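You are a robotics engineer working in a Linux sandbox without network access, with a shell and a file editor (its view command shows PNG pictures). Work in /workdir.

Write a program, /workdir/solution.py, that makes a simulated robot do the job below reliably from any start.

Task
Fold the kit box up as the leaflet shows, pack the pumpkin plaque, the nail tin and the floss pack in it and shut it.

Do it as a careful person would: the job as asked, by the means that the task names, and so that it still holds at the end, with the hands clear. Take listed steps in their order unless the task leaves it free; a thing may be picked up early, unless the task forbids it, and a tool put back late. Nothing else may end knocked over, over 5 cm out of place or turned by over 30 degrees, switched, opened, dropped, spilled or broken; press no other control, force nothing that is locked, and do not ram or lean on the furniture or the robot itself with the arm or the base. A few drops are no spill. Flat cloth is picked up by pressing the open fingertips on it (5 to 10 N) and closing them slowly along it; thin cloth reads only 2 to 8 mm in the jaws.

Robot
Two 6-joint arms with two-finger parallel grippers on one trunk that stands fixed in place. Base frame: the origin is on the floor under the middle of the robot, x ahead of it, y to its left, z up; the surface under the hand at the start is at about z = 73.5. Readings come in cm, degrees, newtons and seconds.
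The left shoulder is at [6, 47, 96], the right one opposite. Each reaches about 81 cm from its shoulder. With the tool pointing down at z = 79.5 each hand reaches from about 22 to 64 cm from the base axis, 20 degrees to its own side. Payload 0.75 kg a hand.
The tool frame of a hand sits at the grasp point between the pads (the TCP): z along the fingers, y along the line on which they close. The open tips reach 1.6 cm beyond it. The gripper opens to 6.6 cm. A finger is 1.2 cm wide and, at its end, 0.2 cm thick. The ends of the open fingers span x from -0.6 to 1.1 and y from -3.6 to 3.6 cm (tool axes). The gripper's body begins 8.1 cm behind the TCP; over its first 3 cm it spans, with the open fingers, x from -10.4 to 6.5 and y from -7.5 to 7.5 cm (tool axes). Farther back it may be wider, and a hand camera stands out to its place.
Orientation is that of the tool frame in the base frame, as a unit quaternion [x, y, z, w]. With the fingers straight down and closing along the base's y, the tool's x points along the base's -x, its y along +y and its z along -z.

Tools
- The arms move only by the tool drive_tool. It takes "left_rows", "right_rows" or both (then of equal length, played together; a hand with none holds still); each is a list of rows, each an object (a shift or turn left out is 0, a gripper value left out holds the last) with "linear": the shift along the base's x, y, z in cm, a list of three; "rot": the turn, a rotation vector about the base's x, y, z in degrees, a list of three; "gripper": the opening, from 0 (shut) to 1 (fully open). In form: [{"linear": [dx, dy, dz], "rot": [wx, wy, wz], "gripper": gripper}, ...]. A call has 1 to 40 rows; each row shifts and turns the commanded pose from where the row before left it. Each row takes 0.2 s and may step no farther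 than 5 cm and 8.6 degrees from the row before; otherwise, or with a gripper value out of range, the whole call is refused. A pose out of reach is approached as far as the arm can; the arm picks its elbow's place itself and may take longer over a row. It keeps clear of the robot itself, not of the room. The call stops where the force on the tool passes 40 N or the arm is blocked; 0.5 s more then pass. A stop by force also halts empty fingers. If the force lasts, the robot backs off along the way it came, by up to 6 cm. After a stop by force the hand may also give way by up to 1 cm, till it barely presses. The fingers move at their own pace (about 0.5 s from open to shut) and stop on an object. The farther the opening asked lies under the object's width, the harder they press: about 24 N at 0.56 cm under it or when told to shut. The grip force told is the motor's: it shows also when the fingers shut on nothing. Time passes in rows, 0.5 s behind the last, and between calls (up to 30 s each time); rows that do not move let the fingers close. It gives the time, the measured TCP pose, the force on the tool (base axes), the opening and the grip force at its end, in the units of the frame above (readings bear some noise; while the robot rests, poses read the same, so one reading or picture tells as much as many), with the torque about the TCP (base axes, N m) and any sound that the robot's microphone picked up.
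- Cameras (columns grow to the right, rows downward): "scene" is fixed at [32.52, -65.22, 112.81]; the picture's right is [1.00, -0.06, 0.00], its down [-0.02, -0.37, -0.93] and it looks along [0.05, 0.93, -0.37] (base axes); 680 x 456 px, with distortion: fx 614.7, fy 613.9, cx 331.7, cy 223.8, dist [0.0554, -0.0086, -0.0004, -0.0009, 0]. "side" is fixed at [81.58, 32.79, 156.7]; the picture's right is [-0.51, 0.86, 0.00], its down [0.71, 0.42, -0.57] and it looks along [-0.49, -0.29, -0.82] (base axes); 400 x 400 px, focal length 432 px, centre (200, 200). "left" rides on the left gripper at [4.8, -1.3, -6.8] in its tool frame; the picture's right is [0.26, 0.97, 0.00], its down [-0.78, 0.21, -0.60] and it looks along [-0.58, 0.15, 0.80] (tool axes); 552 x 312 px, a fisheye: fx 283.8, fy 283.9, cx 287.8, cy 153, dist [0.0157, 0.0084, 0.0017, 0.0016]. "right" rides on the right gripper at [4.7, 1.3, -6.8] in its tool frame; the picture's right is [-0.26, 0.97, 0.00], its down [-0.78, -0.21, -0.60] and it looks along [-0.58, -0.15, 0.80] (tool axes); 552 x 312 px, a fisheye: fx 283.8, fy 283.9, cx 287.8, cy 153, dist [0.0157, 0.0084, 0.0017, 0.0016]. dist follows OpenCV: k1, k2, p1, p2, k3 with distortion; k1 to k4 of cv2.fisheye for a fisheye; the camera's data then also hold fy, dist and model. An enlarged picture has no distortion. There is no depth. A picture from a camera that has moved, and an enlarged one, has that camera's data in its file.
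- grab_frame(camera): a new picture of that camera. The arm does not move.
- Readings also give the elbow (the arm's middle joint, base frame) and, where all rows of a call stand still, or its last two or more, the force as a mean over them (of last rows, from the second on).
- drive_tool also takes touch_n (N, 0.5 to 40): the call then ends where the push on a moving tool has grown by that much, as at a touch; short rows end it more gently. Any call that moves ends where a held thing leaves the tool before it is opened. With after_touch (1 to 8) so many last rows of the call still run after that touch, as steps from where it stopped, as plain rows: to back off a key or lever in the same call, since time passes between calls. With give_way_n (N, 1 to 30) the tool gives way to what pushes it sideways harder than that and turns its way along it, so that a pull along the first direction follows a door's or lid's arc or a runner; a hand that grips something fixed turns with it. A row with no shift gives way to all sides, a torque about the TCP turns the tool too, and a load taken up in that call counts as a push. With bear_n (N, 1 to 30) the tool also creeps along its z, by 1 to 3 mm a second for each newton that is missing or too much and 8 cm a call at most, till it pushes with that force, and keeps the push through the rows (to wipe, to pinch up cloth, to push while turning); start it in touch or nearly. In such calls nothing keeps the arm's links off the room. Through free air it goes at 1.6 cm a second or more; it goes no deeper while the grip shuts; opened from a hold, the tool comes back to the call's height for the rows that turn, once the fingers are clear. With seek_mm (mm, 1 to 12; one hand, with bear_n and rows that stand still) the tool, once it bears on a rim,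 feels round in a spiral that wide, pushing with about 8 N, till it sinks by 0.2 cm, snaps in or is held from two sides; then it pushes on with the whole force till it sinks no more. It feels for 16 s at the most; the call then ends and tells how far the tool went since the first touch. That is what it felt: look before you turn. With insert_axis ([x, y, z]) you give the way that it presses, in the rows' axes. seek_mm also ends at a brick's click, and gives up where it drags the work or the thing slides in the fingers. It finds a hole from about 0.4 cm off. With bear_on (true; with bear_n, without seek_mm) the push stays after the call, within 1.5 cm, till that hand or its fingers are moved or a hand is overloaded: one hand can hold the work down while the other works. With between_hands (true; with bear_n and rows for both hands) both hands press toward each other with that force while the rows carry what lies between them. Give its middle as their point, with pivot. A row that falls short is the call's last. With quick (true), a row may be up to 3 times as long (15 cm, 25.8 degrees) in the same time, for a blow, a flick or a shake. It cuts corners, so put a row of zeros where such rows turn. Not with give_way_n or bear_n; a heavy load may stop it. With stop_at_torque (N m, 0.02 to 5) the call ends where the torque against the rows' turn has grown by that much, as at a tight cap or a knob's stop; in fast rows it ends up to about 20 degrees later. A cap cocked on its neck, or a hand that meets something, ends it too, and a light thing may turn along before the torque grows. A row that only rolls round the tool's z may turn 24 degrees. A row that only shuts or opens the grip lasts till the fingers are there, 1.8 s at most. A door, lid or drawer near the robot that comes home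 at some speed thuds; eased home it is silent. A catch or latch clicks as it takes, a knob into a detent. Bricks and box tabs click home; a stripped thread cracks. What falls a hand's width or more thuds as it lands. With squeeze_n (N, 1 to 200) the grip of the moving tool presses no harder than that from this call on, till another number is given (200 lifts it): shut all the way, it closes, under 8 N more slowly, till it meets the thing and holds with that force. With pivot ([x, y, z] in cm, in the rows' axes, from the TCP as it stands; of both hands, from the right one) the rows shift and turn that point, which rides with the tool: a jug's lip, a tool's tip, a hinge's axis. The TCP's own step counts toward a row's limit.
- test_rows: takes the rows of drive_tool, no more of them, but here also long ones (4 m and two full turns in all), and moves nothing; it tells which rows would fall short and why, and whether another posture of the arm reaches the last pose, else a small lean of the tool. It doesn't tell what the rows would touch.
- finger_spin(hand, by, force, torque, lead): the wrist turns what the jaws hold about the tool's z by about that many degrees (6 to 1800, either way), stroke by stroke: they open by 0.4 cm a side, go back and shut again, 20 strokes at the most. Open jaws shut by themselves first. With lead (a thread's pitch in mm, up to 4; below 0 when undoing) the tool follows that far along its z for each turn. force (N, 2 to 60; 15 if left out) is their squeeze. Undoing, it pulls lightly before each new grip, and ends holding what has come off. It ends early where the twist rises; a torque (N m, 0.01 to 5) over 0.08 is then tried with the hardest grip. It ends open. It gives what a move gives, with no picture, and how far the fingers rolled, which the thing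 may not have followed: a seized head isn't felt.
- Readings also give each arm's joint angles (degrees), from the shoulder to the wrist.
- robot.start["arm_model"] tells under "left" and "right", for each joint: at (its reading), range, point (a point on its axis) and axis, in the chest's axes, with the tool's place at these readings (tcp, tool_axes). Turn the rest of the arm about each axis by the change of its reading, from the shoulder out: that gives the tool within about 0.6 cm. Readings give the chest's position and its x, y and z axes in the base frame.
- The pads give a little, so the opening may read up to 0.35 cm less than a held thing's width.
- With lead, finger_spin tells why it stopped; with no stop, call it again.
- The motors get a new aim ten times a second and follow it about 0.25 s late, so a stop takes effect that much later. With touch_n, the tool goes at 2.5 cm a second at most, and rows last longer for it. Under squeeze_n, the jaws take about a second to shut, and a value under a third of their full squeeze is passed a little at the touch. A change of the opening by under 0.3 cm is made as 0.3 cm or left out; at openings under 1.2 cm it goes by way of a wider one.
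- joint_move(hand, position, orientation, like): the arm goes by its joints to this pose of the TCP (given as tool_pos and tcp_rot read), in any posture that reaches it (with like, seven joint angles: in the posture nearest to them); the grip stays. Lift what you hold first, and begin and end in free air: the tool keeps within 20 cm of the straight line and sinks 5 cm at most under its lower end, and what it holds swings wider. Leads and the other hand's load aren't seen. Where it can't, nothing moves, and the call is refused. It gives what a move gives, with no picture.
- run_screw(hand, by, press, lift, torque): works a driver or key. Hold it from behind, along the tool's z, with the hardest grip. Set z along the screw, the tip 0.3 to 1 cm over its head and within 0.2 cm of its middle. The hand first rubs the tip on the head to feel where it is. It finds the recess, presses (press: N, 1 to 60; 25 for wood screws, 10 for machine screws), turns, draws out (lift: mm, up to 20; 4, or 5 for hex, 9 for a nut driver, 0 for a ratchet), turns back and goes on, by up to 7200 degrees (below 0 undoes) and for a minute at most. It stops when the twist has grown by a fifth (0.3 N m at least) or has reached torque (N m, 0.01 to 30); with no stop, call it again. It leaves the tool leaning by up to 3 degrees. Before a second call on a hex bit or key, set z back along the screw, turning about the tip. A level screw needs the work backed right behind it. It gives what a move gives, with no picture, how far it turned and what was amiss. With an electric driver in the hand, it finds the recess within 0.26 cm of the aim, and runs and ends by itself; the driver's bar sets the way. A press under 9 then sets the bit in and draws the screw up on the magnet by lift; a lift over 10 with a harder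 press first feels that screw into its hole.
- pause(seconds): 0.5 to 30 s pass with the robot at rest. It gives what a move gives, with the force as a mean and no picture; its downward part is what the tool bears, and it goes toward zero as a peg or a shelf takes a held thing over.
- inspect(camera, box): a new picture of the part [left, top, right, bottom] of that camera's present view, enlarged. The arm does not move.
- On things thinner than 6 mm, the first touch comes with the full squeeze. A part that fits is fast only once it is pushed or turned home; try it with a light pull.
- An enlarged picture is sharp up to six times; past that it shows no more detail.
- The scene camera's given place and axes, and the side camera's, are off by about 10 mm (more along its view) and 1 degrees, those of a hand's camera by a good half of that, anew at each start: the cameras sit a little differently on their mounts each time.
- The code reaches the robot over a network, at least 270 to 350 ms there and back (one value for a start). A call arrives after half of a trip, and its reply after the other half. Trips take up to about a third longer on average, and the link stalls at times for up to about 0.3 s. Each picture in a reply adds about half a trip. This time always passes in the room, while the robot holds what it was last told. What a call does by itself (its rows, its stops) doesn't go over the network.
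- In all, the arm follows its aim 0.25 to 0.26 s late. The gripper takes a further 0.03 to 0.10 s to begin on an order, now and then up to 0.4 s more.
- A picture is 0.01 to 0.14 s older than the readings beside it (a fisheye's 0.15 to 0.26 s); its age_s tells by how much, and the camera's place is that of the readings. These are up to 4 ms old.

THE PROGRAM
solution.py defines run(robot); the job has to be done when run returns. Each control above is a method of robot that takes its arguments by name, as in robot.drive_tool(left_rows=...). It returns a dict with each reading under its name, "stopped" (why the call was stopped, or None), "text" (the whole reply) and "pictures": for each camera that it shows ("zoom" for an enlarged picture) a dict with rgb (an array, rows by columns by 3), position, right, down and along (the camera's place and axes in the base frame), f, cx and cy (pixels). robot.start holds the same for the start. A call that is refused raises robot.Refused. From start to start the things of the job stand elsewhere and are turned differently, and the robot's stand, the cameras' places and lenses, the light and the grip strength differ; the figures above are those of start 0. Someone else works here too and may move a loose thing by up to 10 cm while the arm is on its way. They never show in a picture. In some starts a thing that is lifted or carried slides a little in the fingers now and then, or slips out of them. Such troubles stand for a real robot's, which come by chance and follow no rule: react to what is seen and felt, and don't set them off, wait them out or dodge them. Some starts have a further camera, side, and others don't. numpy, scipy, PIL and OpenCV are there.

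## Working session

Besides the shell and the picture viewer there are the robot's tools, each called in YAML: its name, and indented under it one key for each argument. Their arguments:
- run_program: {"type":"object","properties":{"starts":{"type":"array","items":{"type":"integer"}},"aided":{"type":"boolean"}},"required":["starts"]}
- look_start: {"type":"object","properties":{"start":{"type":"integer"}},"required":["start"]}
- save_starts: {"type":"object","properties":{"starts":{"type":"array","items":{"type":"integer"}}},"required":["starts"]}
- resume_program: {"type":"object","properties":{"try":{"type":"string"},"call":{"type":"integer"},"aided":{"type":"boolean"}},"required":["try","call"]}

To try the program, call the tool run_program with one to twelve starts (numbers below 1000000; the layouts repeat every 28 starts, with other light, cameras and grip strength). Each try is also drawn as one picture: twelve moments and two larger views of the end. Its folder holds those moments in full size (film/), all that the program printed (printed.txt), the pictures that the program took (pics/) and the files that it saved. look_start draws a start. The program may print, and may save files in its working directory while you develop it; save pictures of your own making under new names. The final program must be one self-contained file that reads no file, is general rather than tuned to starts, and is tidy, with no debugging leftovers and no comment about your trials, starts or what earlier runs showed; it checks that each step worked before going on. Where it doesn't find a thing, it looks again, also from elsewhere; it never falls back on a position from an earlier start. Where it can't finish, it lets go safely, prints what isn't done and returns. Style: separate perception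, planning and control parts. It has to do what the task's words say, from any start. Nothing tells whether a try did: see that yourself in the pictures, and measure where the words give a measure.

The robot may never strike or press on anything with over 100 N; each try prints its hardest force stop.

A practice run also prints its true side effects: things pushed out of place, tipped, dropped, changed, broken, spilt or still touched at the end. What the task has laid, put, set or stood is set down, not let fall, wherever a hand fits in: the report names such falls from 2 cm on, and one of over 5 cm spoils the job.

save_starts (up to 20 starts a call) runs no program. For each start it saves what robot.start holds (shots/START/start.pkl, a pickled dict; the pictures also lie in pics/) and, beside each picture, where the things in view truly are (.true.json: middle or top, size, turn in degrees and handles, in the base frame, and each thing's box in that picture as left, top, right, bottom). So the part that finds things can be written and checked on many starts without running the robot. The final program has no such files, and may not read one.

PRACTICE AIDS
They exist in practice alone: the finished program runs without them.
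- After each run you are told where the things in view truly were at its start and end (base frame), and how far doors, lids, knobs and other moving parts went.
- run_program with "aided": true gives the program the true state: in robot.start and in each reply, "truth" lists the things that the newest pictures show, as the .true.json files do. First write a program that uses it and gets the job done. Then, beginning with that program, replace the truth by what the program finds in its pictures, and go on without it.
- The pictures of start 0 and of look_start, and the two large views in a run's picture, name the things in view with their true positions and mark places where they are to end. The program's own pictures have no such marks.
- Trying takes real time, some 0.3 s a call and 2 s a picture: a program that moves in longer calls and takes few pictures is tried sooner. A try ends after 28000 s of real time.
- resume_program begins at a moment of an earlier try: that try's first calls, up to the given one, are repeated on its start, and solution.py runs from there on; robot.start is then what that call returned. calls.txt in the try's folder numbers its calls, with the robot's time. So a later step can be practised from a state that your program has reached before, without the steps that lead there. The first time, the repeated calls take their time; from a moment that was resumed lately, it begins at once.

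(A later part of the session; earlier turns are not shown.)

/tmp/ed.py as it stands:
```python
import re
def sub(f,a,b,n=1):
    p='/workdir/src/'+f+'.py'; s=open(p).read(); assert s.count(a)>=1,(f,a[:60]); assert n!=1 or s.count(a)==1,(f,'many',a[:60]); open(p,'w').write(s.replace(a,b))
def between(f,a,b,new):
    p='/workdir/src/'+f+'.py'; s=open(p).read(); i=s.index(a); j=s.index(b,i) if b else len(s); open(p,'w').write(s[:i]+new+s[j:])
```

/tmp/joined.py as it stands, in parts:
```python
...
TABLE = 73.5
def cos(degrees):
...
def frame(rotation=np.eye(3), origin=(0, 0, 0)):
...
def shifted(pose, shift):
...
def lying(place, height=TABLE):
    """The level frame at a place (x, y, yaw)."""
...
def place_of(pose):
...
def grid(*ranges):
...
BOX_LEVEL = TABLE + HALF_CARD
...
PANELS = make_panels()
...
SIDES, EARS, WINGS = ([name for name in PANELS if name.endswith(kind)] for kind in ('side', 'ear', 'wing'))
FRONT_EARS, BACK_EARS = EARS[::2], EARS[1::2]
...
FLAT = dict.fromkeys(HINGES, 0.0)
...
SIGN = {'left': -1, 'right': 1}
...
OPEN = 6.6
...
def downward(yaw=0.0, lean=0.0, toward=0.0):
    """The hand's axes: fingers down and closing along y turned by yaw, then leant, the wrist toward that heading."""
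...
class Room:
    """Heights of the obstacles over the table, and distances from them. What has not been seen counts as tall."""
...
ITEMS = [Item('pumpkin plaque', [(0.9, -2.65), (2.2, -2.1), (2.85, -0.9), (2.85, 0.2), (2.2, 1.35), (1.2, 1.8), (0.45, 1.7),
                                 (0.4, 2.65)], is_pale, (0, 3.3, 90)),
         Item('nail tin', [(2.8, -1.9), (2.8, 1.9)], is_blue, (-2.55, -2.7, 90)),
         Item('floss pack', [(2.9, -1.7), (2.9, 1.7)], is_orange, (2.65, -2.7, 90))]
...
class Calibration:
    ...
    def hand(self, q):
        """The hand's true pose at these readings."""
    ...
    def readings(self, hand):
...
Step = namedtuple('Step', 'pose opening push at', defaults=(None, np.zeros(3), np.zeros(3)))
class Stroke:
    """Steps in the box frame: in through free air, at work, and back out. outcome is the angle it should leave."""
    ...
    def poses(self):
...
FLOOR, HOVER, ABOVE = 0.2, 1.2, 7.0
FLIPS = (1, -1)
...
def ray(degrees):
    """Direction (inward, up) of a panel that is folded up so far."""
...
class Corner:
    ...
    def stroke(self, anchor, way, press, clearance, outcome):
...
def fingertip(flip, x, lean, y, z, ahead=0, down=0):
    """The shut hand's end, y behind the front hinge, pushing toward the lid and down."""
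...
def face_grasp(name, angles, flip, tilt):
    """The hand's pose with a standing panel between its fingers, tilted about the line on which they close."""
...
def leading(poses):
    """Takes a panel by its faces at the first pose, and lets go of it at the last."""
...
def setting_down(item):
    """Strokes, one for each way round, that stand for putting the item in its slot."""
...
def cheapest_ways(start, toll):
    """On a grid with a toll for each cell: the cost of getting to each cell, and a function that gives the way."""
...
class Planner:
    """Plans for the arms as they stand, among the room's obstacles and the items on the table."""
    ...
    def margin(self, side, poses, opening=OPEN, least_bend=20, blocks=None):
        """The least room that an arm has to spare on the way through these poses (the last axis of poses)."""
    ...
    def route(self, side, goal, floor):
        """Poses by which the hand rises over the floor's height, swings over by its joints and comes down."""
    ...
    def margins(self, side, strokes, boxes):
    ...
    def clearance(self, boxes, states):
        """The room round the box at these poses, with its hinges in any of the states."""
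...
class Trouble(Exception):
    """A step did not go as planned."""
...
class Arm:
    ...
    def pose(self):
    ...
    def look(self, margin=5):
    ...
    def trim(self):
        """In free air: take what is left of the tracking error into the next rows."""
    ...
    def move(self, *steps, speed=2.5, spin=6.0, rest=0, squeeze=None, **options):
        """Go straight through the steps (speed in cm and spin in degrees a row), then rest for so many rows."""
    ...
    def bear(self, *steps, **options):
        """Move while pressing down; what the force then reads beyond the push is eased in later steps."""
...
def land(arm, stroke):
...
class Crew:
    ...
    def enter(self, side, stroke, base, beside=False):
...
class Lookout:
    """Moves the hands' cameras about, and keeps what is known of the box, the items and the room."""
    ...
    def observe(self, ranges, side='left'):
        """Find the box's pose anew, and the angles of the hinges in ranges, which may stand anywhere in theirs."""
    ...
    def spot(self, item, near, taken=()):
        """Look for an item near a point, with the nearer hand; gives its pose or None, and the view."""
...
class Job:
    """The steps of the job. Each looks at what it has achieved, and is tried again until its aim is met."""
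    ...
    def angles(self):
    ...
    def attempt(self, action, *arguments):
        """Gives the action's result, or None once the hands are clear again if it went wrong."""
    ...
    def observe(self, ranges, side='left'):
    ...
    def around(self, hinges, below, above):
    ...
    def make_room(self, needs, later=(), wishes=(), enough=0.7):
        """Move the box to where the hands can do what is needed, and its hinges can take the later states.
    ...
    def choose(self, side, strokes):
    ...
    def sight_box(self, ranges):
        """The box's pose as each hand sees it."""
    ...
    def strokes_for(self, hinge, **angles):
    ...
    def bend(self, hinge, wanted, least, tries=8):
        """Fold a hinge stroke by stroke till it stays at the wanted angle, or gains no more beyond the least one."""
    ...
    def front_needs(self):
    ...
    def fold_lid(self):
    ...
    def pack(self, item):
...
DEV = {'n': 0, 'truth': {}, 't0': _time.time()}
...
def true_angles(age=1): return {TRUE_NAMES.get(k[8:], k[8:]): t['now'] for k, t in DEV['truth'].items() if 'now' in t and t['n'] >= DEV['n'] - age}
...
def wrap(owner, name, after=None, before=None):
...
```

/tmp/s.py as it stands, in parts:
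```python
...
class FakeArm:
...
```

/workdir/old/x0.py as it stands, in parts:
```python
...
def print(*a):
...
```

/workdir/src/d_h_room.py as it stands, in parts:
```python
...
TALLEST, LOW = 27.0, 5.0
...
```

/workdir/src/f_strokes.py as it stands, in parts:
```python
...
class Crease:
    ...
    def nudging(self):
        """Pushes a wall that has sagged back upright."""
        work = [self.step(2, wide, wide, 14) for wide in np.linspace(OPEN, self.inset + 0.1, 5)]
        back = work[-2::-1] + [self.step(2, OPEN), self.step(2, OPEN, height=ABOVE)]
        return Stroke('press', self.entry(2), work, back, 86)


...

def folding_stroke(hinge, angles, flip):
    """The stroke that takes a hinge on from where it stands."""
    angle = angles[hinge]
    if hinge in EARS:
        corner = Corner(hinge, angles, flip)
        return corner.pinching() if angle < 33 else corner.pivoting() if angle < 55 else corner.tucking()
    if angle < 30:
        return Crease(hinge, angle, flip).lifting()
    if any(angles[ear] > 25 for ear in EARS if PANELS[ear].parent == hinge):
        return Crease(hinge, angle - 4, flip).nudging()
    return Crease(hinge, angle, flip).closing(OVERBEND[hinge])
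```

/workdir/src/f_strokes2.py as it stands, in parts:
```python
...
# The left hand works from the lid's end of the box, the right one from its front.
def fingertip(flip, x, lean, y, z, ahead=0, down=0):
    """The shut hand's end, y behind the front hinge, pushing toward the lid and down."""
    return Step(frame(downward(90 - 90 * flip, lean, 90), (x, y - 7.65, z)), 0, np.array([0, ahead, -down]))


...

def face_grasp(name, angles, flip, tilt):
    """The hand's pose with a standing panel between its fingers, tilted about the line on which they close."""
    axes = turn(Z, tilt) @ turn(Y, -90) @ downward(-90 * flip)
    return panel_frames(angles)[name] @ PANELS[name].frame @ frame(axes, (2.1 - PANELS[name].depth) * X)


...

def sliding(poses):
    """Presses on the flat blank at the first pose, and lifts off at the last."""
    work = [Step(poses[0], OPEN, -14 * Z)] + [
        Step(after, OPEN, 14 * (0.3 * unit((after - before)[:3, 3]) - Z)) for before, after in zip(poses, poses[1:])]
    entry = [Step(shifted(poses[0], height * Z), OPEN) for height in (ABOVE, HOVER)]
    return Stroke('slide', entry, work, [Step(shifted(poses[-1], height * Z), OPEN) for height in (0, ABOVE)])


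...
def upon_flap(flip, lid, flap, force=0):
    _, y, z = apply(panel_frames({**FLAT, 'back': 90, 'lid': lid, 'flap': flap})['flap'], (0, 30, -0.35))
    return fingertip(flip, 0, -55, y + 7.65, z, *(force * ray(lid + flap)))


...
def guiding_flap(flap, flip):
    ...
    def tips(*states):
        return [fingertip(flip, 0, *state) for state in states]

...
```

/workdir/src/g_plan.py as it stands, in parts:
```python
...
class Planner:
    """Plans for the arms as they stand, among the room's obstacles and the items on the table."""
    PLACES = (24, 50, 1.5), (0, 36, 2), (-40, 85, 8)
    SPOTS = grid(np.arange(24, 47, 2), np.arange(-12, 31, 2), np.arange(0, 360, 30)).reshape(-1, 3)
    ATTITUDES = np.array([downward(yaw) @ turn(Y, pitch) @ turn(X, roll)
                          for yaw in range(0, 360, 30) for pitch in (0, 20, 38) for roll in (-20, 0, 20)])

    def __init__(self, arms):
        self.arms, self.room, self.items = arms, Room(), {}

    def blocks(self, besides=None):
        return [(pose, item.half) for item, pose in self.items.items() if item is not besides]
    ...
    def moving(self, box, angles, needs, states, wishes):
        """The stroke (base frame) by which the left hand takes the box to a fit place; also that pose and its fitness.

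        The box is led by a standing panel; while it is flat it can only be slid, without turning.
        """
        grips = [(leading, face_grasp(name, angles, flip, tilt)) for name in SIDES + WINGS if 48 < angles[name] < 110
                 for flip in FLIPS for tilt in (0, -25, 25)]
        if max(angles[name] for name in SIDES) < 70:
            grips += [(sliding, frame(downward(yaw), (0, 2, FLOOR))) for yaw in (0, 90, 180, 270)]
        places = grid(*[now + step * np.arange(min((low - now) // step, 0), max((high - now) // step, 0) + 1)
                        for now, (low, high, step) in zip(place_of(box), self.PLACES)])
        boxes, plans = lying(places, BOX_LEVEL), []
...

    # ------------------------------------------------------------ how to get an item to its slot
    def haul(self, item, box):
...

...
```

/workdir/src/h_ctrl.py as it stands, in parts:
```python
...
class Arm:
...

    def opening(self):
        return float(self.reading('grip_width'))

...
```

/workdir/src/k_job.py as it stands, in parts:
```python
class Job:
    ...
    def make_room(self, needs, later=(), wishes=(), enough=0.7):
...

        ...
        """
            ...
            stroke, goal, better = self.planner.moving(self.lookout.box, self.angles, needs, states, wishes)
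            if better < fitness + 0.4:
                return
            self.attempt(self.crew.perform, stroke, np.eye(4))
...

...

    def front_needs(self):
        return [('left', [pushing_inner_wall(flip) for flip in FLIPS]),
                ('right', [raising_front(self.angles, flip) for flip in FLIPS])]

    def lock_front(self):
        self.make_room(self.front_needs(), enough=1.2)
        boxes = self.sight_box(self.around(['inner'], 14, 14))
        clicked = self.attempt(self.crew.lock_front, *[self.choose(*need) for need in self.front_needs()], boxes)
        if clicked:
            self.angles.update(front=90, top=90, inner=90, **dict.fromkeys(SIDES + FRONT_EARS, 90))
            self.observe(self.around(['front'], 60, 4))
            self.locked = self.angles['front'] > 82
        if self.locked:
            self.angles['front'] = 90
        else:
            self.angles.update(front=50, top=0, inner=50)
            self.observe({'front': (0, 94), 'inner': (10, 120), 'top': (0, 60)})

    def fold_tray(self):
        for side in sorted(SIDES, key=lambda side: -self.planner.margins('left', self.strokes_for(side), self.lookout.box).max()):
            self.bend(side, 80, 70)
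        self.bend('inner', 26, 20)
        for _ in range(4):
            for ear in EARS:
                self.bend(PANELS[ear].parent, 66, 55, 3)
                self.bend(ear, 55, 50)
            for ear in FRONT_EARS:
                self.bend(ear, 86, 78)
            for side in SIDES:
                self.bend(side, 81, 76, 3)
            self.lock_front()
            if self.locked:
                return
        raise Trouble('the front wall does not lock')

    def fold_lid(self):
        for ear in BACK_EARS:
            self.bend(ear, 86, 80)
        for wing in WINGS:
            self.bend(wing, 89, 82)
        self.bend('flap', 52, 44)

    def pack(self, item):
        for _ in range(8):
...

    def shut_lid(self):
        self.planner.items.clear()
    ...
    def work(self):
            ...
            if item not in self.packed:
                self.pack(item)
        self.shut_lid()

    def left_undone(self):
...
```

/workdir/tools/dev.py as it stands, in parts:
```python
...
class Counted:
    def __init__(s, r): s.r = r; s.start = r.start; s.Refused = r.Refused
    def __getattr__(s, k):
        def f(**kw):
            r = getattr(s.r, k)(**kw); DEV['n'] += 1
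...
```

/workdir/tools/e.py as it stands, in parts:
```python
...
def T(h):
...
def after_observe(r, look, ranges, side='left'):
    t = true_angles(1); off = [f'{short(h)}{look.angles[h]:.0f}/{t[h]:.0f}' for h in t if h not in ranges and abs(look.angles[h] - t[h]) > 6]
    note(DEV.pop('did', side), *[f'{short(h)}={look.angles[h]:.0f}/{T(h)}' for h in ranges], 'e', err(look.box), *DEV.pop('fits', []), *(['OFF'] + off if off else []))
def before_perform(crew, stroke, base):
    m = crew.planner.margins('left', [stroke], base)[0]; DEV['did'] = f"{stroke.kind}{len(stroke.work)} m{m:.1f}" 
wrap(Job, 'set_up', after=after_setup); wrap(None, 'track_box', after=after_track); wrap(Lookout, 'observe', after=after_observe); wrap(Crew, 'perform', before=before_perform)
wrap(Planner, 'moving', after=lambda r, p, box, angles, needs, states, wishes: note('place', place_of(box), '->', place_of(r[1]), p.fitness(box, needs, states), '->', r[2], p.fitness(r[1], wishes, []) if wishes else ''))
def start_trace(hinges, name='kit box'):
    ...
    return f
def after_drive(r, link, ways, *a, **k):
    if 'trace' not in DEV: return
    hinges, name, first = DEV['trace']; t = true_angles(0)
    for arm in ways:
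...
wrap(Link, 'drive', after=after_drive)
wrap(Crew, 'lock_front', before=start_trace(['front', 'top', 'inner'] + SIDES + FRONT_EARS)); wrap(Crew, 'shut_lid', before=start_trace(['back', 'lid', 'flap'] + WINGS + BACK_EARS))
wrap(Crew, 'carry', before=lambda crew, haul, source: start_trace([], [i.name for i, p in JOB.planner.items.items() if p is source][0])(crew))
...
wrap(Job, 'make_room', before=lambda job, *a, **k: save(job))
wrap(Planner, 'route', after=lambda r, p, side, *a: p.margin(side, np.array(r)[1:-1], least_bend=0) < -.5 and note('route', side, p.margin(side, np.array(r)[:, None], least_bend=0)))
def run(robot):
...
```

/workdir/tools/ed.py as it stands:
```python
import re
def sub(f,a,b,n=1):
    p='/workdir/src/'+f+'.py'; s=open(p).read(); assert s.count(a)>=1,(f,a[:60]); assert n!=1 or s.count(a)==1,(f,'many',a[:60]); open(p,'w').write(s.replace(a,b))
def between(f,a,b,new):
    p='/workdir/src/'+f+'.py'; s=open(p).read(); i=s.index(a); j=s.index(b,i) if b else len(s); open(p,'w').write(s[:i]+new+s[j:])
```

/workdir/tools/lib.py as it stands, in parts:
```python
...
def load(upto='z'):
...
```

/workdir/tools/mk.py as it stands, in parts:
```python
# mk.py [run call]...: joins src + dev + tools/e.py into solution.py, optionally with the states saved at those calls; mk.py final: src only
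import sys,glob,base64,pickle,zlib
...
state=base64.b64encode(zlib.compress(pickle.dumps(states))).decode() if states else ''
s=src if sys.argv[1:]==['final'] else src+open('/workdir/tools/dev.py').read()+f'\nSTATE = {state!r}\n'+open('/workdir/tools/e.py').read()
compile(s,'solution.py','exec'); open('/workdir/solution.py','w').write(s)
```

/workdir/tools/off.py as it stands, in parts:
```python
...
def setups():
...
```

View /workdir/pics/m.png

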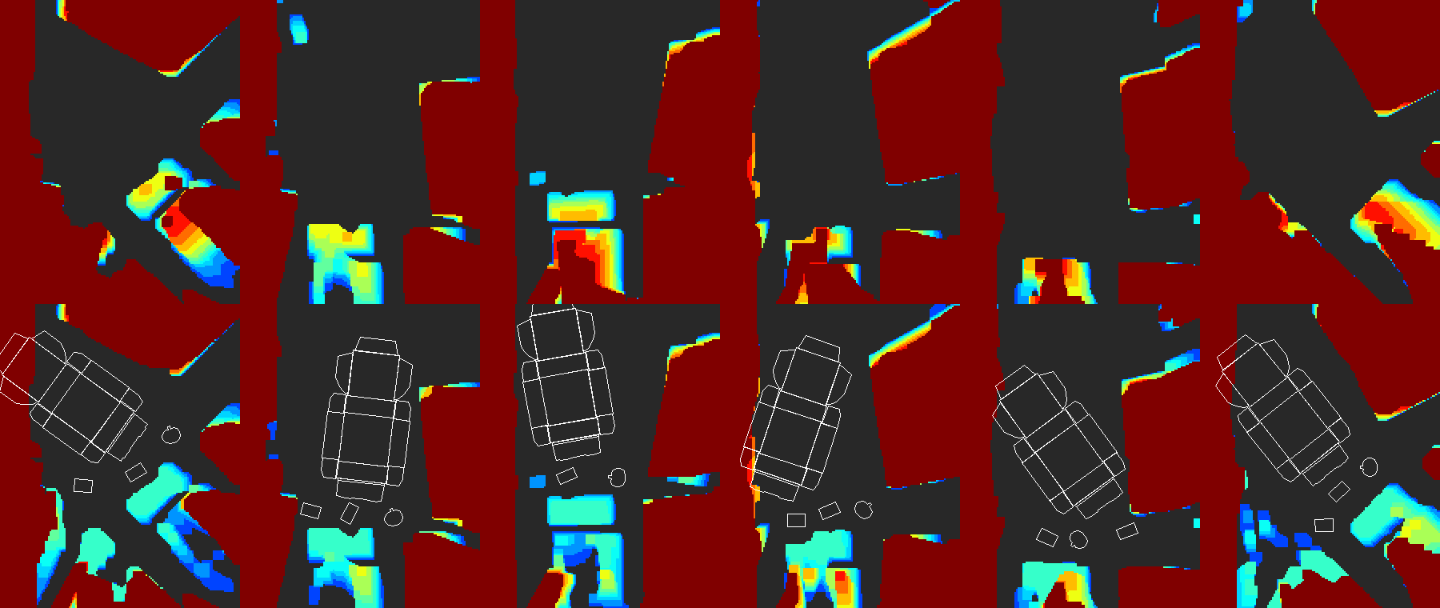

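```bash
cd /workdir && cat > /tmp/ed2.py <<'E'
from ed import *
between('f_strokes2','def fingertip(','def face_grasp(','''def fingertip(flip, lean, y, z, ahead=0, down=0):
    """The shut right hand's end, y behind the front hinge, pushing toward the lid and down."""
    return Step(frame(downward(90 - 90 * flip, lean, 90), (0, y - 7.65, z)), 0, np.array([0, ahead, -down]))


def fork(lean, y, z, ahead=0, down=0):
    """Likewise the open left hand, with its fingers side by side and its camera under them."""
    return Step(frame(downward(-90, lean, 90), (0, y - 7.65, z)), OPEN, np.array([0, ahead, -down]))


def pinning():
    """The left hand holds the base down."""
    return Stroke('pin', [fork(22, 8, ABOVE), fork(22, 8, 1.8)], [fork(22, 8, 0.4, 0, 22)], [fork(22, 8, 0.4), fork(22, 8, 4)])


def creasing_front(angles, flip):
    """The right hand gets under the inner wall as far as its root, and swings the front wall up once."""
    edge = -6 - 5 * cos(angles['inner'] - 12)
    entry = [fingertip(flip, -33, edge - 1.2, z) for z in (ABOVE, 1.8)]
    work = [fingertip(flip, -33, *state) for state in ((edge - 1, 0.5), (-8, 0.5, 1), (-6.3, 0.55, 2))]
    work += [fingertip(flip, -33, *np.interp(angle, (0, 70), (6.3, 6.7)) * ray(angle), *2.5 * ray(angle + 110) * (1, -1))
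             for angle in range(14, 75, 12)]
    return Stroke('front', entry, work, [fingertip(flip, -33, -8.5, 6), fingertip(flip, -33, -9, 11)])


def on_front(front, top, inner, along):
    """Where a fingertip touches the front wall from outside, so far up it and on over its top and the inner wall."""
    ways, parts = np.cumsum([front, top, inner]), np.clip(along - np.array([0, 5.31, 5.99]), 0, (5.31, 0.68, 5))
    return ray(ways) @ parts + 0.35 * ray(ways[parts > 0][-1] - 90)


def on_ridge(flip, z, down, ahead=4):
    """The back of the right hand's fingers lies across the top of the front wall."""
    return fingertip(flip, -60, 2.0, z, ahead, down)


def raising_front(angles, flip):
    """The right hand raises the front wall, rolls the inner wall over and presses on the ridge between them."""
    top, inner = angles['top'], angles['inner'] + 5
    along = 4.4 if top + inner > 75 else 8.2
    work = [fingertip(flip, -48, *on_front(front, top, inner, along), ahead)
            for front, ahead in np.linspace((angles['front'] - 14, 0), (89, 2), 6)]
    if along < 5:
        work += [fingertip(flip, *state) for state in ((-52, -0.4, 5.6, 2), (-57, 0.3, 6.3, 2, 2), (-60, 1.2, 6.2, 3, 6))]
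    else:
        work += [fingertip(flip, lean, *on_front(89, top, angle, along), 2.5, 3)
                 for lean, angle in np.linspace((-48, inner), (-58, 90 - top), 4)[1:]]
    work += [on_ridge(flip, 6.0, 9, 3), on_ridge(flip, 5.8, 18)]
    entry = [Step(shifted(work[0].pose, shift), 0) for shift in ((0, -2, 5), (0, -1.2, 0))]
    back = [on_ridge(flip, 5.7, 0, 0), fingertip(flip, -60, 2, 8), fingertip(flip, -35, 0, 10.5)]
    return Stroke('front', entry, work, back, tool=flip)


def pushing_inner_wall():
    """The left hand comes over the rolled inner wall and pushes it home."""
    entry = [fork(22, 8, 4), fork(36, 8, 8), fork(40, 5, 7.7)]
    work = [fork(40, *state) for state in ((4.6, 4.8, 0, 2), (4.25, 3.7, -2, 4), (3.3, 2.7, -4, 4), (2.6, 2.2, -5, 3),
                                           (2.05, 1.95, -6, 3), (1.6, 1.8, -6, 3), (1.25, 1.7, -6, 2), (1.1, 1.7, -8, 2),
                                           (1.0, 1.7, -11, 2))]
    return Stroke('front', entry, work, [fork(40, 1.8, 1.7), fork(40, 4.2, 2.7), fork(32, 7, 9)])


''')
sub('f_strokes2','return fingertip(flip, 0, -55, y + 7.65','return fingertip(flip, -55, y + 7.65')
sub('f_strokes2','return [fingertip(flip, 0, *state) for state in states]','return [fingertip(flip, *state) for state in states]')
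between('i_crew','    def lock_front(','    def shut_lid(','''    def begin_front(self, stroke, boxes):
        """The left hand pins the box while the right one does this stroke's work."""
        pin = pinning()
        left = self.enter('left', pin, boxes['left'])
        land(left, pin)
        left.bear(*pin.work)
        right = self.enter('right', stroke, boxes['right'], beside=True)
        right.move(*stroke.entry, rest=1, squeeze=200)
        right.trim()
        right.move(*stroke.work, speed=0.8, rest=1)
        return left, right

    def crease_front(self, creasing, boxes):
        left, right = self.begin_front(creasing, boxes)
        right.move(*creasing.back)
        left.move(*pinning().back, *pinning().entry[:1])

    def lock_front(self, raising, boxes):
        """Gives whether the tabs were heard to click."""
        clicks, pushing = self.link.clicks, pushing_inner_wall()
        left, right = self.begin_front(raising, boxes)
        left.move(*pinning().back, *pushing.entry, rest=1)
        left.trim()
        holds = [(5.8, 18)] * 3 + [(5.7, 18), (5.6, 18), (5.5, 20), (5.4, 25), (5.35, 28), (5.3, 28)]
        for step, hold in zip(pushing.work, holds):
            left.move(step, speed=0.6, rest=1)
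            if self.link.clicks > clicks or left.lag(step)[1] > 2:
                break
            right.bear(on_ridge(raising.tool, *hold), rest=2)
        left.move(*pushing.back[:2])
        if self.link.clicks > clicks:
            right.bear(on_ridge(raising.tool, 5.3, 26, 3), rest=2)
        left.move(*pushing.back[2:])
        right.move(*raising.back)
        return self.link.clicks > clicks

''')
sub('h_ctrl','''    def opening(self):''','''    def lag(self, step):
        """How far the hand is from a step's place, in the axes of base."""
        return (step.pose - inv(self.base) @ self.pose())[:3, 3]

    def opening(self):''')
between('k_job','    def front_needs(','    def fold_lid(','''    def front_needs(self):
        creased = {**self.angles, 'front': 32, 'inner': 45} if self.angles['front'] < 22 else self.angles
        needs = [('left', [pinning()]), ('left', [pushing_inner_wall()]),
                 ('right', [raising_front(creased, flip) for flip in FLIPS])]
        return needs + [('right', [creasing_front(self.angles, flip) for flip in FLIPS])] * (creased is not self.angles)

    def work_front(self, action):
        needs = self.front_needs()
        self.make_room(needs, enough=1.0)
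        boxes = self.sight_box({})
        return self.attempt(action, self.choose(*needs[-1]), boxes)

    def lock_front(self):
        for _ in range(3):
            if self.angles['front'] < 22:
                self.work_front(self.crew.crease_front)
                self.angles.update(front=32, inner=45)
                self.observe({'front': (0, 56), 'inner': (10, 66)})
        if self.work_front(self.crew.lock_front):
            self.angles.update(front=90, top=90, inner=90, **dict.fromkeys(SIDES + FRONT_EARS, 90))
            self.observe(self.around(['front'], 60, 4))
            self.locked = self.angles['front'] > 82
        if self.locked:
            self.angles['front'] = 90
        else:
            self.angles.update(front=50, top=15, inner=55)
            self.observe({'front': (20, 94), 'inner': (20, 120), 'top': (0, 60)})

    def fold_tray(self):
        for side in sorted(SIDES, key=lambda side: -self.planner.margins('left', self.strokes_for(side), self.lookout.box).max()):
            self.bend(side, 80, 70)
        self.bend('inner', 24, 16)
        for _ in range(4):
            for ear in EARS:
                side = PANELS[ear].parent
                self.bend(side, 66 if has_folded_ear(side, self.angles) else 78, 50, 3)
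                self.bend(ear, 55, 50)
            for ear in FRONT_EARS:
                self.bend(ear, 86, 78)
            for side in SIDES:
                self.bend(side, 80, 60, 3)
            self.lock_front()
            if self.locked:
                return
        raise Trouble('the front wall does not lock')

''')
between('k_job','    def fold_lid(','    def pack(','''    def fold_lid(self):
        for ear in BACK_EARS * (not self.packed):
            self.bend(ear, 86, 80)
        for wing in WINGS:
            self.bend(wing, 88, 82)
        self.bend('flap', 52, 44)

''')
sub('k_job','''                self.pack(item)
        self.shut_lid()''','''                self.pack(item)
        self.fold_lid()
        self.shut_lid()''')
sub('k_job','''            if better < fitness + 0.4:
                return''','''            if better < fitness + 0.4 or self.planner.margins('left', [stroke], np.eye(4)) < -0.3:
                return''')
sub('f_strokes','''def folding_stroke(''','''def has_folded_ear(side, angles):
    return any(angles[ear] > 25 for ear in EARS if PANELS[ear].parent == side)


def folding_stroke(''')
sub('f_strokes','''    if any(angles[ear] > 25 for ear in EARS if PANELS[ear].parent == hinge):''','''    if has_folded_ear(hinge, angles):''')
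sub('f_strokes','np.linspace(OPEN, self.inset + 0.1, 5)','np.linspace(OPEN, self.inset - 0.1, 5)')
sub('g_plan','''    SPOTS = grid(np.arange(24, 47, 2), np.arange(-12, 31, 2), np.arange(0, 360, 30)).reshape(-1, 3)''','''    SPOTS = np.array([spot for spot in itertools.product(range(24, 47, 2), range(-12, 31, 2), range(0, 360, 30))
                      if sum(spot[:2]) > 22])''')
between('g_plan',"        The box is led by a standing panel;","    # ------------------------------------------------------------ how to get an item",'''        The box is led by a standing panel, a side rather than a wing, or else slid without turning.
        """
        grips = [(hauling, face_grasp(name, angles, flip, tilt), 1.5 * (name in WINGS)) for name in SIDES + WINGS
                 if 48 < angles[name] < 110 for flip in FLIPS for tilt in (0, -25, 25)]
        grips += [(sliding, frame(downward(yaw), (0, 1.5, FLOOR)), 1) for yaw in (0, 90, 180, 270)]
        places = grid(*[now + step * np.arange(min((low - now) // step, 0), max((high - now) // step, 0) + 1)
                        for now, (low, high, step) in zip(place_of(box), self.PLACES)])
        boxes, plans = lying(places, BOX_LEVEL), []
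        start = np.unravel_index(norm(places - place_of(box), axis=-1).argmin(), places.shape[:3])
        fitness, tight = self.fitness(boxes, needs, states), np.interp(self.clearance(boxes, [angles]), *self.TOLLS)
        worth = np.minimum(fitness, 2.2) + 0.1 * np.minimum(fitness, 6)
        if wishes:
            worth += 0.5 * np.clip(self.fitness(boxes, wishes, []), -3, 2)
        for kind, grip, dislike in grips:
            short = np.interp(self.margin('left', (boxes @ grip)[..., None, :, :]), (-5, 0, 0.7), (1000, 28, 0))
            turning = (kind is sliding) * np.abs(places[..., 2] - places[start][2])
            cost, way_to = cheapest_ways(start, tight + short + 100 * turning)
            merit = worth - 0.03 * cost - 0.07 * short[start] - 0.5 * grip[2, 2] - 0.02 * norm(grip[:2, 3]) - dislike
            goal = np.unravel_index(merit.argmax(), merit.shape)
            plans.append((merit[goal], kind, grip, way_to(goal)))
        _, kind, grip, way = max(plans, key=lambda plan: plan[0])
        return kind([boxes[cell] @ grip for cell in way]), boxes[way[-1]], fitness[way[-1]]

''')
sub('g_plan','''    SPOTS =''','''    TOLLS = (-3, 0, 0.5, 1, 1.5), (900, 70, 14, 2, 0)
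    SPOTS =''')
sub('f_strokes2','''def sliding(poses):''','''def hauling(poses):
    """Leads the box along, a little off the table so that it does not drag."""
    return leading(poses[:1] + [shifted(pose, 0.3 * Z) for pose in poses] + poses[-1:])


def sliding(poses):''')
sub('f_strokes2','Presses on the flat blank at','Presses on the base at')
E
PYTHONPATH=tools python3 /tmp/ed2.py && cat > tools/dry.py <<'E'
import os
def planners():
    for r in setups():
        H,box,items=pickle.load(open('/tmp/H2_%s.pkl'%r['run'],'rb'))
        P=Planner({s:FakeArm(s,r['cals'][s]) for s in SIGN}); P.room=Room(ndimage.grey_opening(H[1],6)); P.items={i:items[i.name] for i in ITEMS if i.name in items}; yield r['run'][4:],P,box
def dry(name,P,box):
    job=Job.__new__(Job); job.arms=P.arms; job.planner=P; job.locked=False; job.packed=[]; job.shut=False; out=[name]; low=[]
    class C:
        floor=TABLE+8
        def perform(s,st,base):
            m=P.margins('left',[st],base)[0]; rt=P.route('left',base@st.entry[0].pose,s.floor); P.arms['left'].q=P.arms['left'].calibration.readings(base@st.work[-1].pose@frame(origin=-7*Z))
            r=P.margin('left',np.array(rt[1:]),least_bend=0) if len(rt)>1 else 9
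            if st.kind in('lead','slide'): out.append(f"{st.kind}{m:.1f}{place_of(job.lookout.box).round()}")
            elif m<.6: out.append(f'!{st.kind}{m:.1f}')
            if r<0: out.append(f'route{r:.1f}')
        def crease_front(s,b,boxes): out.append(f"CREASE {P.margins('left',[pinning()],boxes['left'])[0]:.1f} {P.margins('right',[b],boxes['left'])[0]:.1f}{place_of(job.lookout.box).round()}")
        def lock_front(s,b,boxes): out.append(f"FRONT {P.margins('left',[pushing_inner_wall()],boxes['left'])[0]:.1f} {P.margins('right',[b],boxes['left'])[0]:.1f}{place_of(job.lookout.box).round()}"); return True
        def shut_lid(s,a,b,c,boxes): out.append(f"LID {P.margins('left',[a,b],boxes['left']).round(1)} {P.margins('right',[c],boxes['left'])[0]:.1f}{place_of(job.lookout.box).round()}")
    job.crew=C(); job.lookout=Lookout.__new__(Lookout); job.lookout.box=box; job.lookout.angles=dict(FLAT); job.lookout.fresh=set(); job.lookout.observe=lambda *a:None
    t=time.time(); job.fold_tray(); job.fold_lid(); out.append('|'); job.make_room([('left', setting_down(ITEMS[0]))]); job.shut_lid(); print(*out,round(time.time()-t),flush=True)
for a in planners():
    if os.fork()==0: dry(*a); os._exit(0)
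while True:
    try: os.wait()
    except ChildProcessError: break
E
nproc; OMP_NUM_THREADS=1 tools/py tools/dry.py
```

```text
2Traceback (most recent call last):
  File "<string>", line 1, in <module>
    from off import *; exec(compile(open(sys.argv[1]).read() if len(sys.argv)>1 else sys.stdin.read(),'script','exec'))
                       ~~~~^^^^^^^^^^^^^^^^^^^^^^^^^^^^^^^^^^^^^^^^^^^^^^^^^^^^^^^^^^^^^^^^^^^^^^^^^^^^^^^^^^^^^^^^^^^^
  File "script", line 21, in <module>
  File "script", line 5, in planners
NameError: name 'FakeArm' is not defined
```

```bash
cd /workdir && cat >> tools/off.py <<'E'
class FakeArm:
    def __init__(s,side,cal): s.side=side; s.calibration=cal; s.q=cal.readings(frame(downward(),(27,-42*SIGN[side],102.5)))
    def aim(s): return s.calibration.hand(s.q)
E
OMP_NUM_THREADS=1 tools/py tools/dry.py
```

```text
start0 route-0.8 route-0.8 lead1.5[44. 13. -7.] route-0.3 lead2.0[38. 19. 41.] lead2.0[ 40.  21. -31.] lead4.1[40. 19. 17.] CREASE 2.7 2.5[40. 19.  1.] FRONT 3.5 2.6[40. 19.  1.] lead5.5[40. 19.  1.] lead1.3[ 41.  19. -23.] | lead1.2[49.  3. 41.] LID [3.9 4.7] 4.0[40. 15.  1.] 116
start19 lead1.7[39.  7. 36.] lead0.9[ 39.  21. -20.] lead0.9[35.  7. -4.] CREASE 3.2 2.9[42. 11.  4.] FRONT 2.5 2.9[42. 11.  4.] lead1.3[42. 11.  4.] | lead1.0[45. -1. 36.] lead5.9[39.  7. 28.] LID [3.  3.4] 3.7[39. 13.  4.] 111
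start10 slide2.6[33. 26. 10.] lead1.9[42. 24. 10.] lead1.9[ 45.  28. -14.] lead1.2[42. 20. 18.] CREASE 1.3 1.4[36. 26.  2.] FRONT 2.4 1.4[36. 26.  2.] lead2.9[36. 26.  2.] lead7.0[43. 18. 42.] lead5.4[49. 14.  2.] lead5.4[48. 16. 50.] | lead6.0[49. 28.  2.] LID [4.2 4.7] 3.6[42. 16.  2.] 131
start6 lead3.6[34. 17. 38.] lead6.1[ 31.  15. -10.] lead0.8[34. 13.  6.] CREASE 2.8 1.8[37. 11. -2.] FRONT 2.8 2.6[37. 11. -2.] lead3.9[37. 11. -2.] lead2.3[ 36.   1. -18.] | lead2.6[34. -1. 14.] LID [1.6 1.6] 4.6[37. 11.  6.] 114
start11 lead1.9[ 27.  13. -18.] lead3.9[33. 13. 54.] lead2.5[ 33.  15. -10.] lead0.7[35. 13.  6.] CREASE 2.3 2.4[41. 19.  6.] FRONT 2.9 2.1[41. 19.  6.] lead5.9[41. 19.  6.] lead4.1[38. 11. 38.] lead3.3[45.  5. 22.] | lead3.3[44.  5. 38.] LID [3.4 3.7] 4.0[39. 15.  6.] 140
start13 lead3.4[32. 23. 54.] lead5.8[32. 17. 78.] lead3.9[39. 17. 78.] CREASE -2.2 -2.5[36. 15. 30.] lead5.4[36. 15. 30.] FRONT 0.8 0.3[30. 11. -2.] lead0.5[30. 11. -2.] lead6.0[48. 21. 62.] lead5.9[48. 23. 70.] lead5.0[47. 19. 62.] lead1.7[41. 11. 38.] !scoop-0.1 !hoist0.1 !press0.2 | lead4.5[29.  9. -2.] LID [-2.4 -2.5] 3.7[30.  7. 14.] 180
```

```bash
cd /workdir && python3 - <<'E'
p='tools/e.py'; s=open(p).read()
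s=s.replace("after=lambda r, p, side, *a: p.margin(side,","after=lambda r, p, side, *a: len(r) > 2 and p.margin(side,")
s=s.replace("wrap(Crew, 'lock_front', before=","wrap(Crew, 'crease_front', before=start_trace(['front', 'top', 'inner'])); wrap(Crew, 'lock_front', before=")
s=s.replace("""def after_drive(r, link, ways, *a, **k):
""","""def after_drive(r, link, ways, *a, **k):
    for h, v in true_angles(0).items(): DEV.setdefault('max', {})[h] = max(v, DEV.get('max', {}).get(h, -99))
""")
s=s.replace("""f'{short(h)}={look.angles[h]:.0f}/{T(h)}' for h in ranges], 'e',""","""f'{short(h)}={look.angles[h]:.0f}/{T(h)}' for h in ranges], *[f"^{DEV['max'].get(h, 0):.0f}" for h in list(ranges)[-1:] if DEV.get('max')], 'e',""")
s=s.replace("""def before_perform(crew, stroke, base):
""","""def before_perform(crew, stroke, base):
    DEV['max'] = {}
""")
open(p,'w').write(s)
E
python3 tools/mk.py 085_start11 440 085_start10 830 085_start2 815 085_start19 440; tail -5 runs/085_start10/log.txt | cut -c1-200
```

```text
085_start11 call 427
085_start10 call 818
085_start2 call 810
085_start19 call 425
818 place [47.7 24.5 -3.3] -> [49.2 24.5 -3.3] 0.5 -> 1.7 
825 lead2 m1.8 e [-0.0 -0.0 0.0] 0.67/279/99
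825 haul floss pack left 2.1 w 3.4 lean 0.0 [32.3 1.1 25.0] -> [51.4 21.4 86.3]
825 FAIL ValueError('zero-size array to reduction operation minimum which has no identity') [('experiment', 2036), ('work', 1904), ('pack', 1860), ('g', 1955), ('attempt', 1735), ('haul', 1867), ('obs
825 WITHDRAW ValueError('zero-size array to reduction operation minimum which has no identity')
```

resume_program:
  try: "085_start11"
  call: 427
  aided: true

```text
start 11: the program crashed; ended at 1136 s after 0 calls; force stops 0; side effects: none; picture: runs/086_start11/film.png
truly, at the start (base frame, cm): kit box middle [26.6, 12.5, 73.6], turned -19.0 degrees; pumpkin plaque middle [49.6, -9.9, 74.3], turned -47.0 degrees; kit box inside top [26.6, 12.6, 73.8], turned -19.0 degrees; nail tin middle [28.3, -13.3, 74.3], turned -1.0 degrees; floss pack middle [38.7, -10.6, 74.3], turned 24.0 degrees; string pin middle [38.8, -18.6, 75.9], turned -90.0 degrees; string pin middle [34.8, -18.6, 75.9], turned -90.0 degrees; string pin middle [38.8, -23.4, 75.9], turned -90.0 degrees; string pin middle [34.8, -23.4, 75.9], turned -90.0 degrees; string pin middle [42.8, -18.6, 75.9], turned -90.0 degrees; string pin middle [30.8, -18.6, 75.9], turned -90.0 degrees; string pin middle [42.8, -23.4, 75.9], turned -90.0 degrees; string pin middle [30.8, -23.4, 75.9], turned -90.0 degrees; pin holder middle [34.8, -21.0, 74.5], turned -90.0 degrees; string pin middle [26.8, -18.6, 75.9], turned -90.0 degrees; string pin middle [26.8, -23.4, 75.9], turned -90.0 degrees
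truly, at the end (base frame, cm): kit box middle [36.0, 15.0, 73.7], turned 22.0 degrees; pumpkin plaque middle [49.6, -9.9, 74.3], turned -47.0 degrees; kit box inside top [35.9, 15.1, 73.8], turned 22.0 degrees; nail tin middle [28.3, -13.3, 74.3], turned -1.0 degrees; floss pack middle [38.7, -10.6, 74.3], turned 24.0 degrees; kit box right side middle [43.4, 18.0, 76.3], turned to 82.1 degrees (shut 90.0, open 0.0); kit box right front ear middle [43.4, 10.1, 76.7], turned to 90.7 degrees (shut 90.0, open 0.0); kit box right back ear middle [37.8, 24.3, 76.7], turned to 77.6 degrees (shut 90.0, open 0.0); kit box left front ear middle [33.9, 6.5, 76.7], turned to 94.3 degrees (shut 90.0, open 0.0); leaflet middle [62.5, 18.0, 86.8], turned -82.0 degrees; kit box left back ear middle [28.2, 20.5, 76.7], turned to 76.0 degrees (shut 90.0, open 0.0); kit box left side middle [28.5, 12.0, 76.3], turned to 82.3 degrees (shut 90.0, open 0.0); kit box front wall middle [39.8, 5.4, 73.7], turned to 0.0 degrees (shut 90.0, open 0.0); kit box back wall middle [32.2, 24.6, 73.7], turned to -0.0 degrees (shut 90.0, open 0.0); kit box wall top middle [40.9, 2.6, 73.7], turned to 0.2 degrees (shut 90.0, open 0.0); kit box inner wall middle [41.9, 0.2, 75.0], turned to 29.6 degrees (shut 90.0, open 0.0)
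truly, parts that move: kit box right side turns from 90 (shut) to 0 (open) degrees: -0 at the start, -0 to 142.1 on the way, 82.1 at the end; kit box back wall turns from 90 (shut) to 0 (open) degrees: -0 at the start, -0.4 to 0.1 on the way, -0 at the end; kit box right back ear turns from 90 (shut) to 0 (open) degrees: 0 at the start, -11 to 143.6 on the way, 77.6 at the end; kit box front wall turns from 90 (shut) to 0 (open) degrees: -0 at the start, -0.1 to 0.7 on the way, 0 at the end; kit box right front ear turns from 90 (shut) to 0 (open) degrees: -0 at the start, -10.8 to 164.9 on the way, 90.7 at the end; kit box left side turns from 90 (shut) to 0 (open) degrees: -0 at the start, -0 to 143.7 on the way, 82.3 at the end; kit box wall top turns from 90 (shut) to 0 (open) degrees: -0 at the start, -0 to 14.1 on the way, 0.2 at the end; kit box lid turns from 90 (shut) to 0 (open) degrees: 0 at the start, 0 to 0.2 on the way, -0 at the end
Traceback (most recent call last):
  File "solution.py", line 2107, in run
    job = JOB = Job(Counted(robot))
                ~~~^^^^^^^^^^^^^^^^
  File "solution.py", line 1786, in __init__
    self.arms = {side: Arm(link, side) for side in SIGN}
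                       ~~~^^^^^^^^^^^^
  File "solution.py", line 1360, in __init__
    self.view = View(link.robot.start['pictures'][side])
                     ~~~~~~~~~~~~~~~~~~~~~~~~~~~~^^^^^^
KeyError: 'right'
```

resume_program:
  try: "085_start10"
  call: 818
  aided: true

```text
start 10: the program crashed; ended at 2168 s after 0 calls; force stops 1, the hardest at 40 N; side effects: none; picture: runs/087_start10/film.png
truly, at the start (base frame, cm): kit box middle [32.1, 24.4, 73.6], turned 9.0 degrees; pumpkin plaque middle [46.7, -0.9, 74.3], turned 80.0 degrees; kit box inside top [32.1, 24.6, 73.8], turned 9.0 degrees; nail tin middle [21.8, -2.1, 74.3], turned 7.0 degrees; floss pack middle [31.1, -0.2, 74.3], turned -157.0 degrees; string pin middle [26.8, -8.6, 75.9], turned -90.0 degrees; string pin middle [30.8, -8.6, 75.9], turned -90.0 degrees; string pin middle [34.8, -8.6, 75.9], turned -90.0 degrees; string pin middle [26.8, -13.4, 75.9], turned -90.0 degrees; string pin middle [30.8, -13.4, 75.9], turned -90.0 degrees; string pin middle [38.8, -8.6, 75.9], turned -90.0 degrees; string pin middle [34.8, -13.4, 75.9], turned -90.0 degrees; string pin middle [38.8, -13.4, 75.9], turned -90.0 degrees; string pin middle [42.8, -8.6, 75.9], turned -90.0 degrees; pin holder middle [34.8, -11.0, 74.5], turned -90.0 degrees; kit box back wall middle [30.6, 34.6, 73.6], turned to -0.0 degrees (shut 90.0, open 0.0)
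truly, at the end (base frame, cm): kit box middle [47.1, 22.9, 73.6], turned -5.0 degrees; pumpkin plaque middle [47.3, 26.5, 74.6], turned 84.0 degrees; kit box inside top [47.1, 23.1, 73.8], turned -5.0 degrees; nail tin middle [44.4, 21.1, 74.6], turned 82.0 degrees; floss pack middle [31.1, -0.2, 74.3], turned -157.0 degrees; kit box wall top middle [46.5, 15.6, 78.9], turned to 93.6 degrees (shut 90.0, open 0.0); kit box inner wall middle [46.5, 16.0, 76.3], turned to 85.7 degrees (shut 90.0, open 0.0); kit box front wall middle [46.5, 15.3, 76.3], turned to 89.5 degrees (shut 90.0, open 0.0); kit box left front ear middle [41.8, 16.0, 76.3], turned to 89.6 degrees (shut 90.0, open 0.0); kit box right front ear middle [51.2, 15.2, 76.3], turned to 89.6 degrees (shut 90.0, open 0.0); kit box left side middle [39.5, 23.5, 76.3], turned to 90.5 degrees (shut 90.0, open 0.0); kit box right side middle [54.8, 22.3, 76.3], turned to 89.6 degrees (shut 90.0, open 0.0); kit box left back ear middle [43.0, 30.5, 76.3], turned to 91.7 degrees (shut 90.0, open 0.0); kit box right back ear middle [52.4, 29.5, 76.3], turned to 96.7 degrees (shut 90.0, open 0.0); kit box back wall middle [48.0, 33.2, 73.6], turned to 0.0 degrees (shut 90.0, open 0.0); leaflet middle [70.2, 17.2, 86.8], turned -101.0 degrees
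truly, parts that move: kit box back wall turns from 90 (shut) to 0 (open) degrees: -0 at the start, -0.9 to 0.4 on the way, 0 at the end; kit box right back ear turns from 90 (shut) to 0 (open) degrees: 0 at the start, -14.3 to 172 on the way, 96.7 at the end; kit box right side turns from 90 (shut) to 0 (open) degrees: -0 at the start, -0 to 143.6 on the way, 89.6 at the end; kit box left back ear turns from 90 (shut) to 0 (open) degrees: 0 at the start, -18 to 172 on the way, 91.7 at the end; kit box left side turns from 90 (shut) to 0 (open) degrees: -0 at the start, -0 to 145.3 on the way, 90.5 at the end; kit box lid turns from 90 (shut) to 0 (open) degrees: 0 at the start, -0.1 to 0.2 on the way, -0 at the end; kit box front wall turns from 90 (shut) to 0 (open) degrees: -0 at the start, -0.1 to 93.8 on the way, 89.5 at the end; kit box right lid wing turns from 90 (shut) to 0 (open) degrees: 0 at the start, 0 to 161.3 on the way, 88.2 at the end
Traceback (most recent call last):
  File "solution.py", line 2107, in run
    job = JOB = Job(Counted(robot))
                ~~~^^^^^^^^^^^^^^^^
  File "solution.py", line 1786, in __init__
    self.arms = {side: Arm(link, side) for side in SIGN}
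                       ~~~^^^^^^^^^^^^
  File "solution.py", line 1360, in __init__
    self.view = View(link.robot.start['pictures'][side])
                     ~~~~~~~~~~~~~~~~~~~~~~~~~~~~^^^^^^
KeyError: 'right'
```

```bash
cd /workdir && python3 - <<'E'
p='tools/dev.py'; s=open(p).read()
s=s.replace("def __init__(s, r): s.r = r; s.start = r.start; s.Refused = r.Refused","""def __init__(s, r):
        s.r = r; s.start = dict(r.start); s.Refused = r.Refused; pics = r.start['pictures']
        s.start['pictures'] = {side: pics.get(side) or pics.get('left') or pics['right'] for side in SIGN}""")
open(p,'w').write(s)
E
python3 tools/mk.py 085_start11 440 085_start10 830 085_start2 815 085_start19 440
```

```text
085_start11 call 427
085_start10 call 818
085_start2 call 810
085_start19 call 425
```

resume_program:
  try: "085_start11"
  call: 427
  aided: true

```text
start 11: the program ran to its end; ended at 2236 s after 411 calls; force stops 0; side effects: none; picture: runs/088_start11/film.png
truly, at the start (base frame, cm): kit box middle [26.6, 12.5, 73.6], turned -19.0 degrees; pumpkin plaque middle [49.6, -9.9, 74.3], turned -47.0 degrees; kit box inside top [26.6, 12.6, 73.8], turned -19.0 degrees; nail tin middle [28.3, -13.3, 74.3], turned -1.0 degrees; floss pack middle [38.7, -10.6, 74.3], turned 24.0 degrees; string pin middle [38.8, -18.6, 75.9], turned -90.0 degrees; string pin middle [34.8, -18.6, 75.9], turned -90.0 degrees; string pin middle [38.8, -23.4, 75.9], turned -90.0 degrees; string pin middle [34.8, -23.4, 75.9], turned -90.0 degrees; string pin middle [42.8, -18.6, 75.9], turned -90.0 degrees; string pin middle [30.8, -18.6, 75.9], turned -90.0 degrees; string pin middle [42.8, -23.4, 75.9], turned -90.0 degrees; string pin middle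 [30.8, -23.4, 75.9], turned -90.0 degrees; pin holder middle [34.8, -21.0, 74.5], turned -90.0 degrees; string pin middle [26.8, -18.6, 75.9], turned -90.0 degrees; string pin middle [26.8, -23.4, 75.9], turned -90.0 degrees
truly, at the end (base frame, cm): kit box middle [40.5, 1.8, 73.6], turned 18.0 degrees; pumpkin plaque middle [39.3, 5.6, 74.6], turned -74.0 degrees; kit box inside top [40.5, 1.9, 73.8], turned 18.0 degrees; nail tin middle [39.0, -1.3, 74.6], turned 109.0 degrees; floss pack middle [39.1, -12.2, 74.3], turned 7.0 degrees; string-art panel middle [36.8, -39.0, 74.9], turned -90.0 degrees; kit box lid flap middle [31.9, 28.7, 75.6], turned to 62.6 degrees (shut 90.0, open 0.0); stem cutout middle [30.5, -56.4, 74.1], turned -20.0 degrees; string pin middle [26.8, -23.4, 75.9], turned -90.0 degrees; string pin middle [30.8, -23.4, 75.9], turned -90.0 degrees; string pin middle [34.8, -23.4, 75.9], turned -90.0 degrees; string pin middle [38.8, -23.4, 75.9], turned -90.0 degrees; leaf cutout middle [40.8, -57.0, 74.1], turned 70.0 degrees; kit box left lid wing middle [26.9, 18.9, 75.6], turned to 73.6 degrees (shut 90.0, open 0.0); kit box right lid wing middle [40.9, 23.4, 75.7], turned to 94.8 degrees (shut 90.0, open 0.0); string pin middle [26.8, -18.6, 75.9], turned -90.0 degrees
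truly, parts that move: kit box right side turns from 90 (shut) to 0 (open) degrees: 82.1 at the start, 81.9 to 88.9 on the way, 88.9 at the end; kit box right front ear turns from 90 (shut) to 0 (open) degrees: 90.7 at the start, 89.4 to 91.1 on the way, 89.6 at the end; kit box right back ear turns from 90 (shut) to 0 (open) degrees: 77.6 at the start, 77.6 to 172 on the way, 96.7 at the end; kit box left front ear turns from 90 (shut) to 0 (open) degrees: 94.3 at the start, 89.4 to 94.3 on the way, 89.6 at the end; kit box left back ear turns from 90 (shut) to 0 (open) degrees: 76 at the start, 76 to 171 on the way, 87.7 at the end; kit box left side turns from 90 (shut) to 0 (open) degrees: 82.3 at the start, 79.6 to 89.1 on the way, 89.1 at the end; kit box front wall turns from 90 (shut) to 0 (open) degrees: 0 at the start, 0 to 90.5 on the way, 89.5 at the end; kit box back wall turns from 90 (shut) to 0 (open) degrees: -0 at the start, -1.2 to 0.5 on the way, 0 at the end
```

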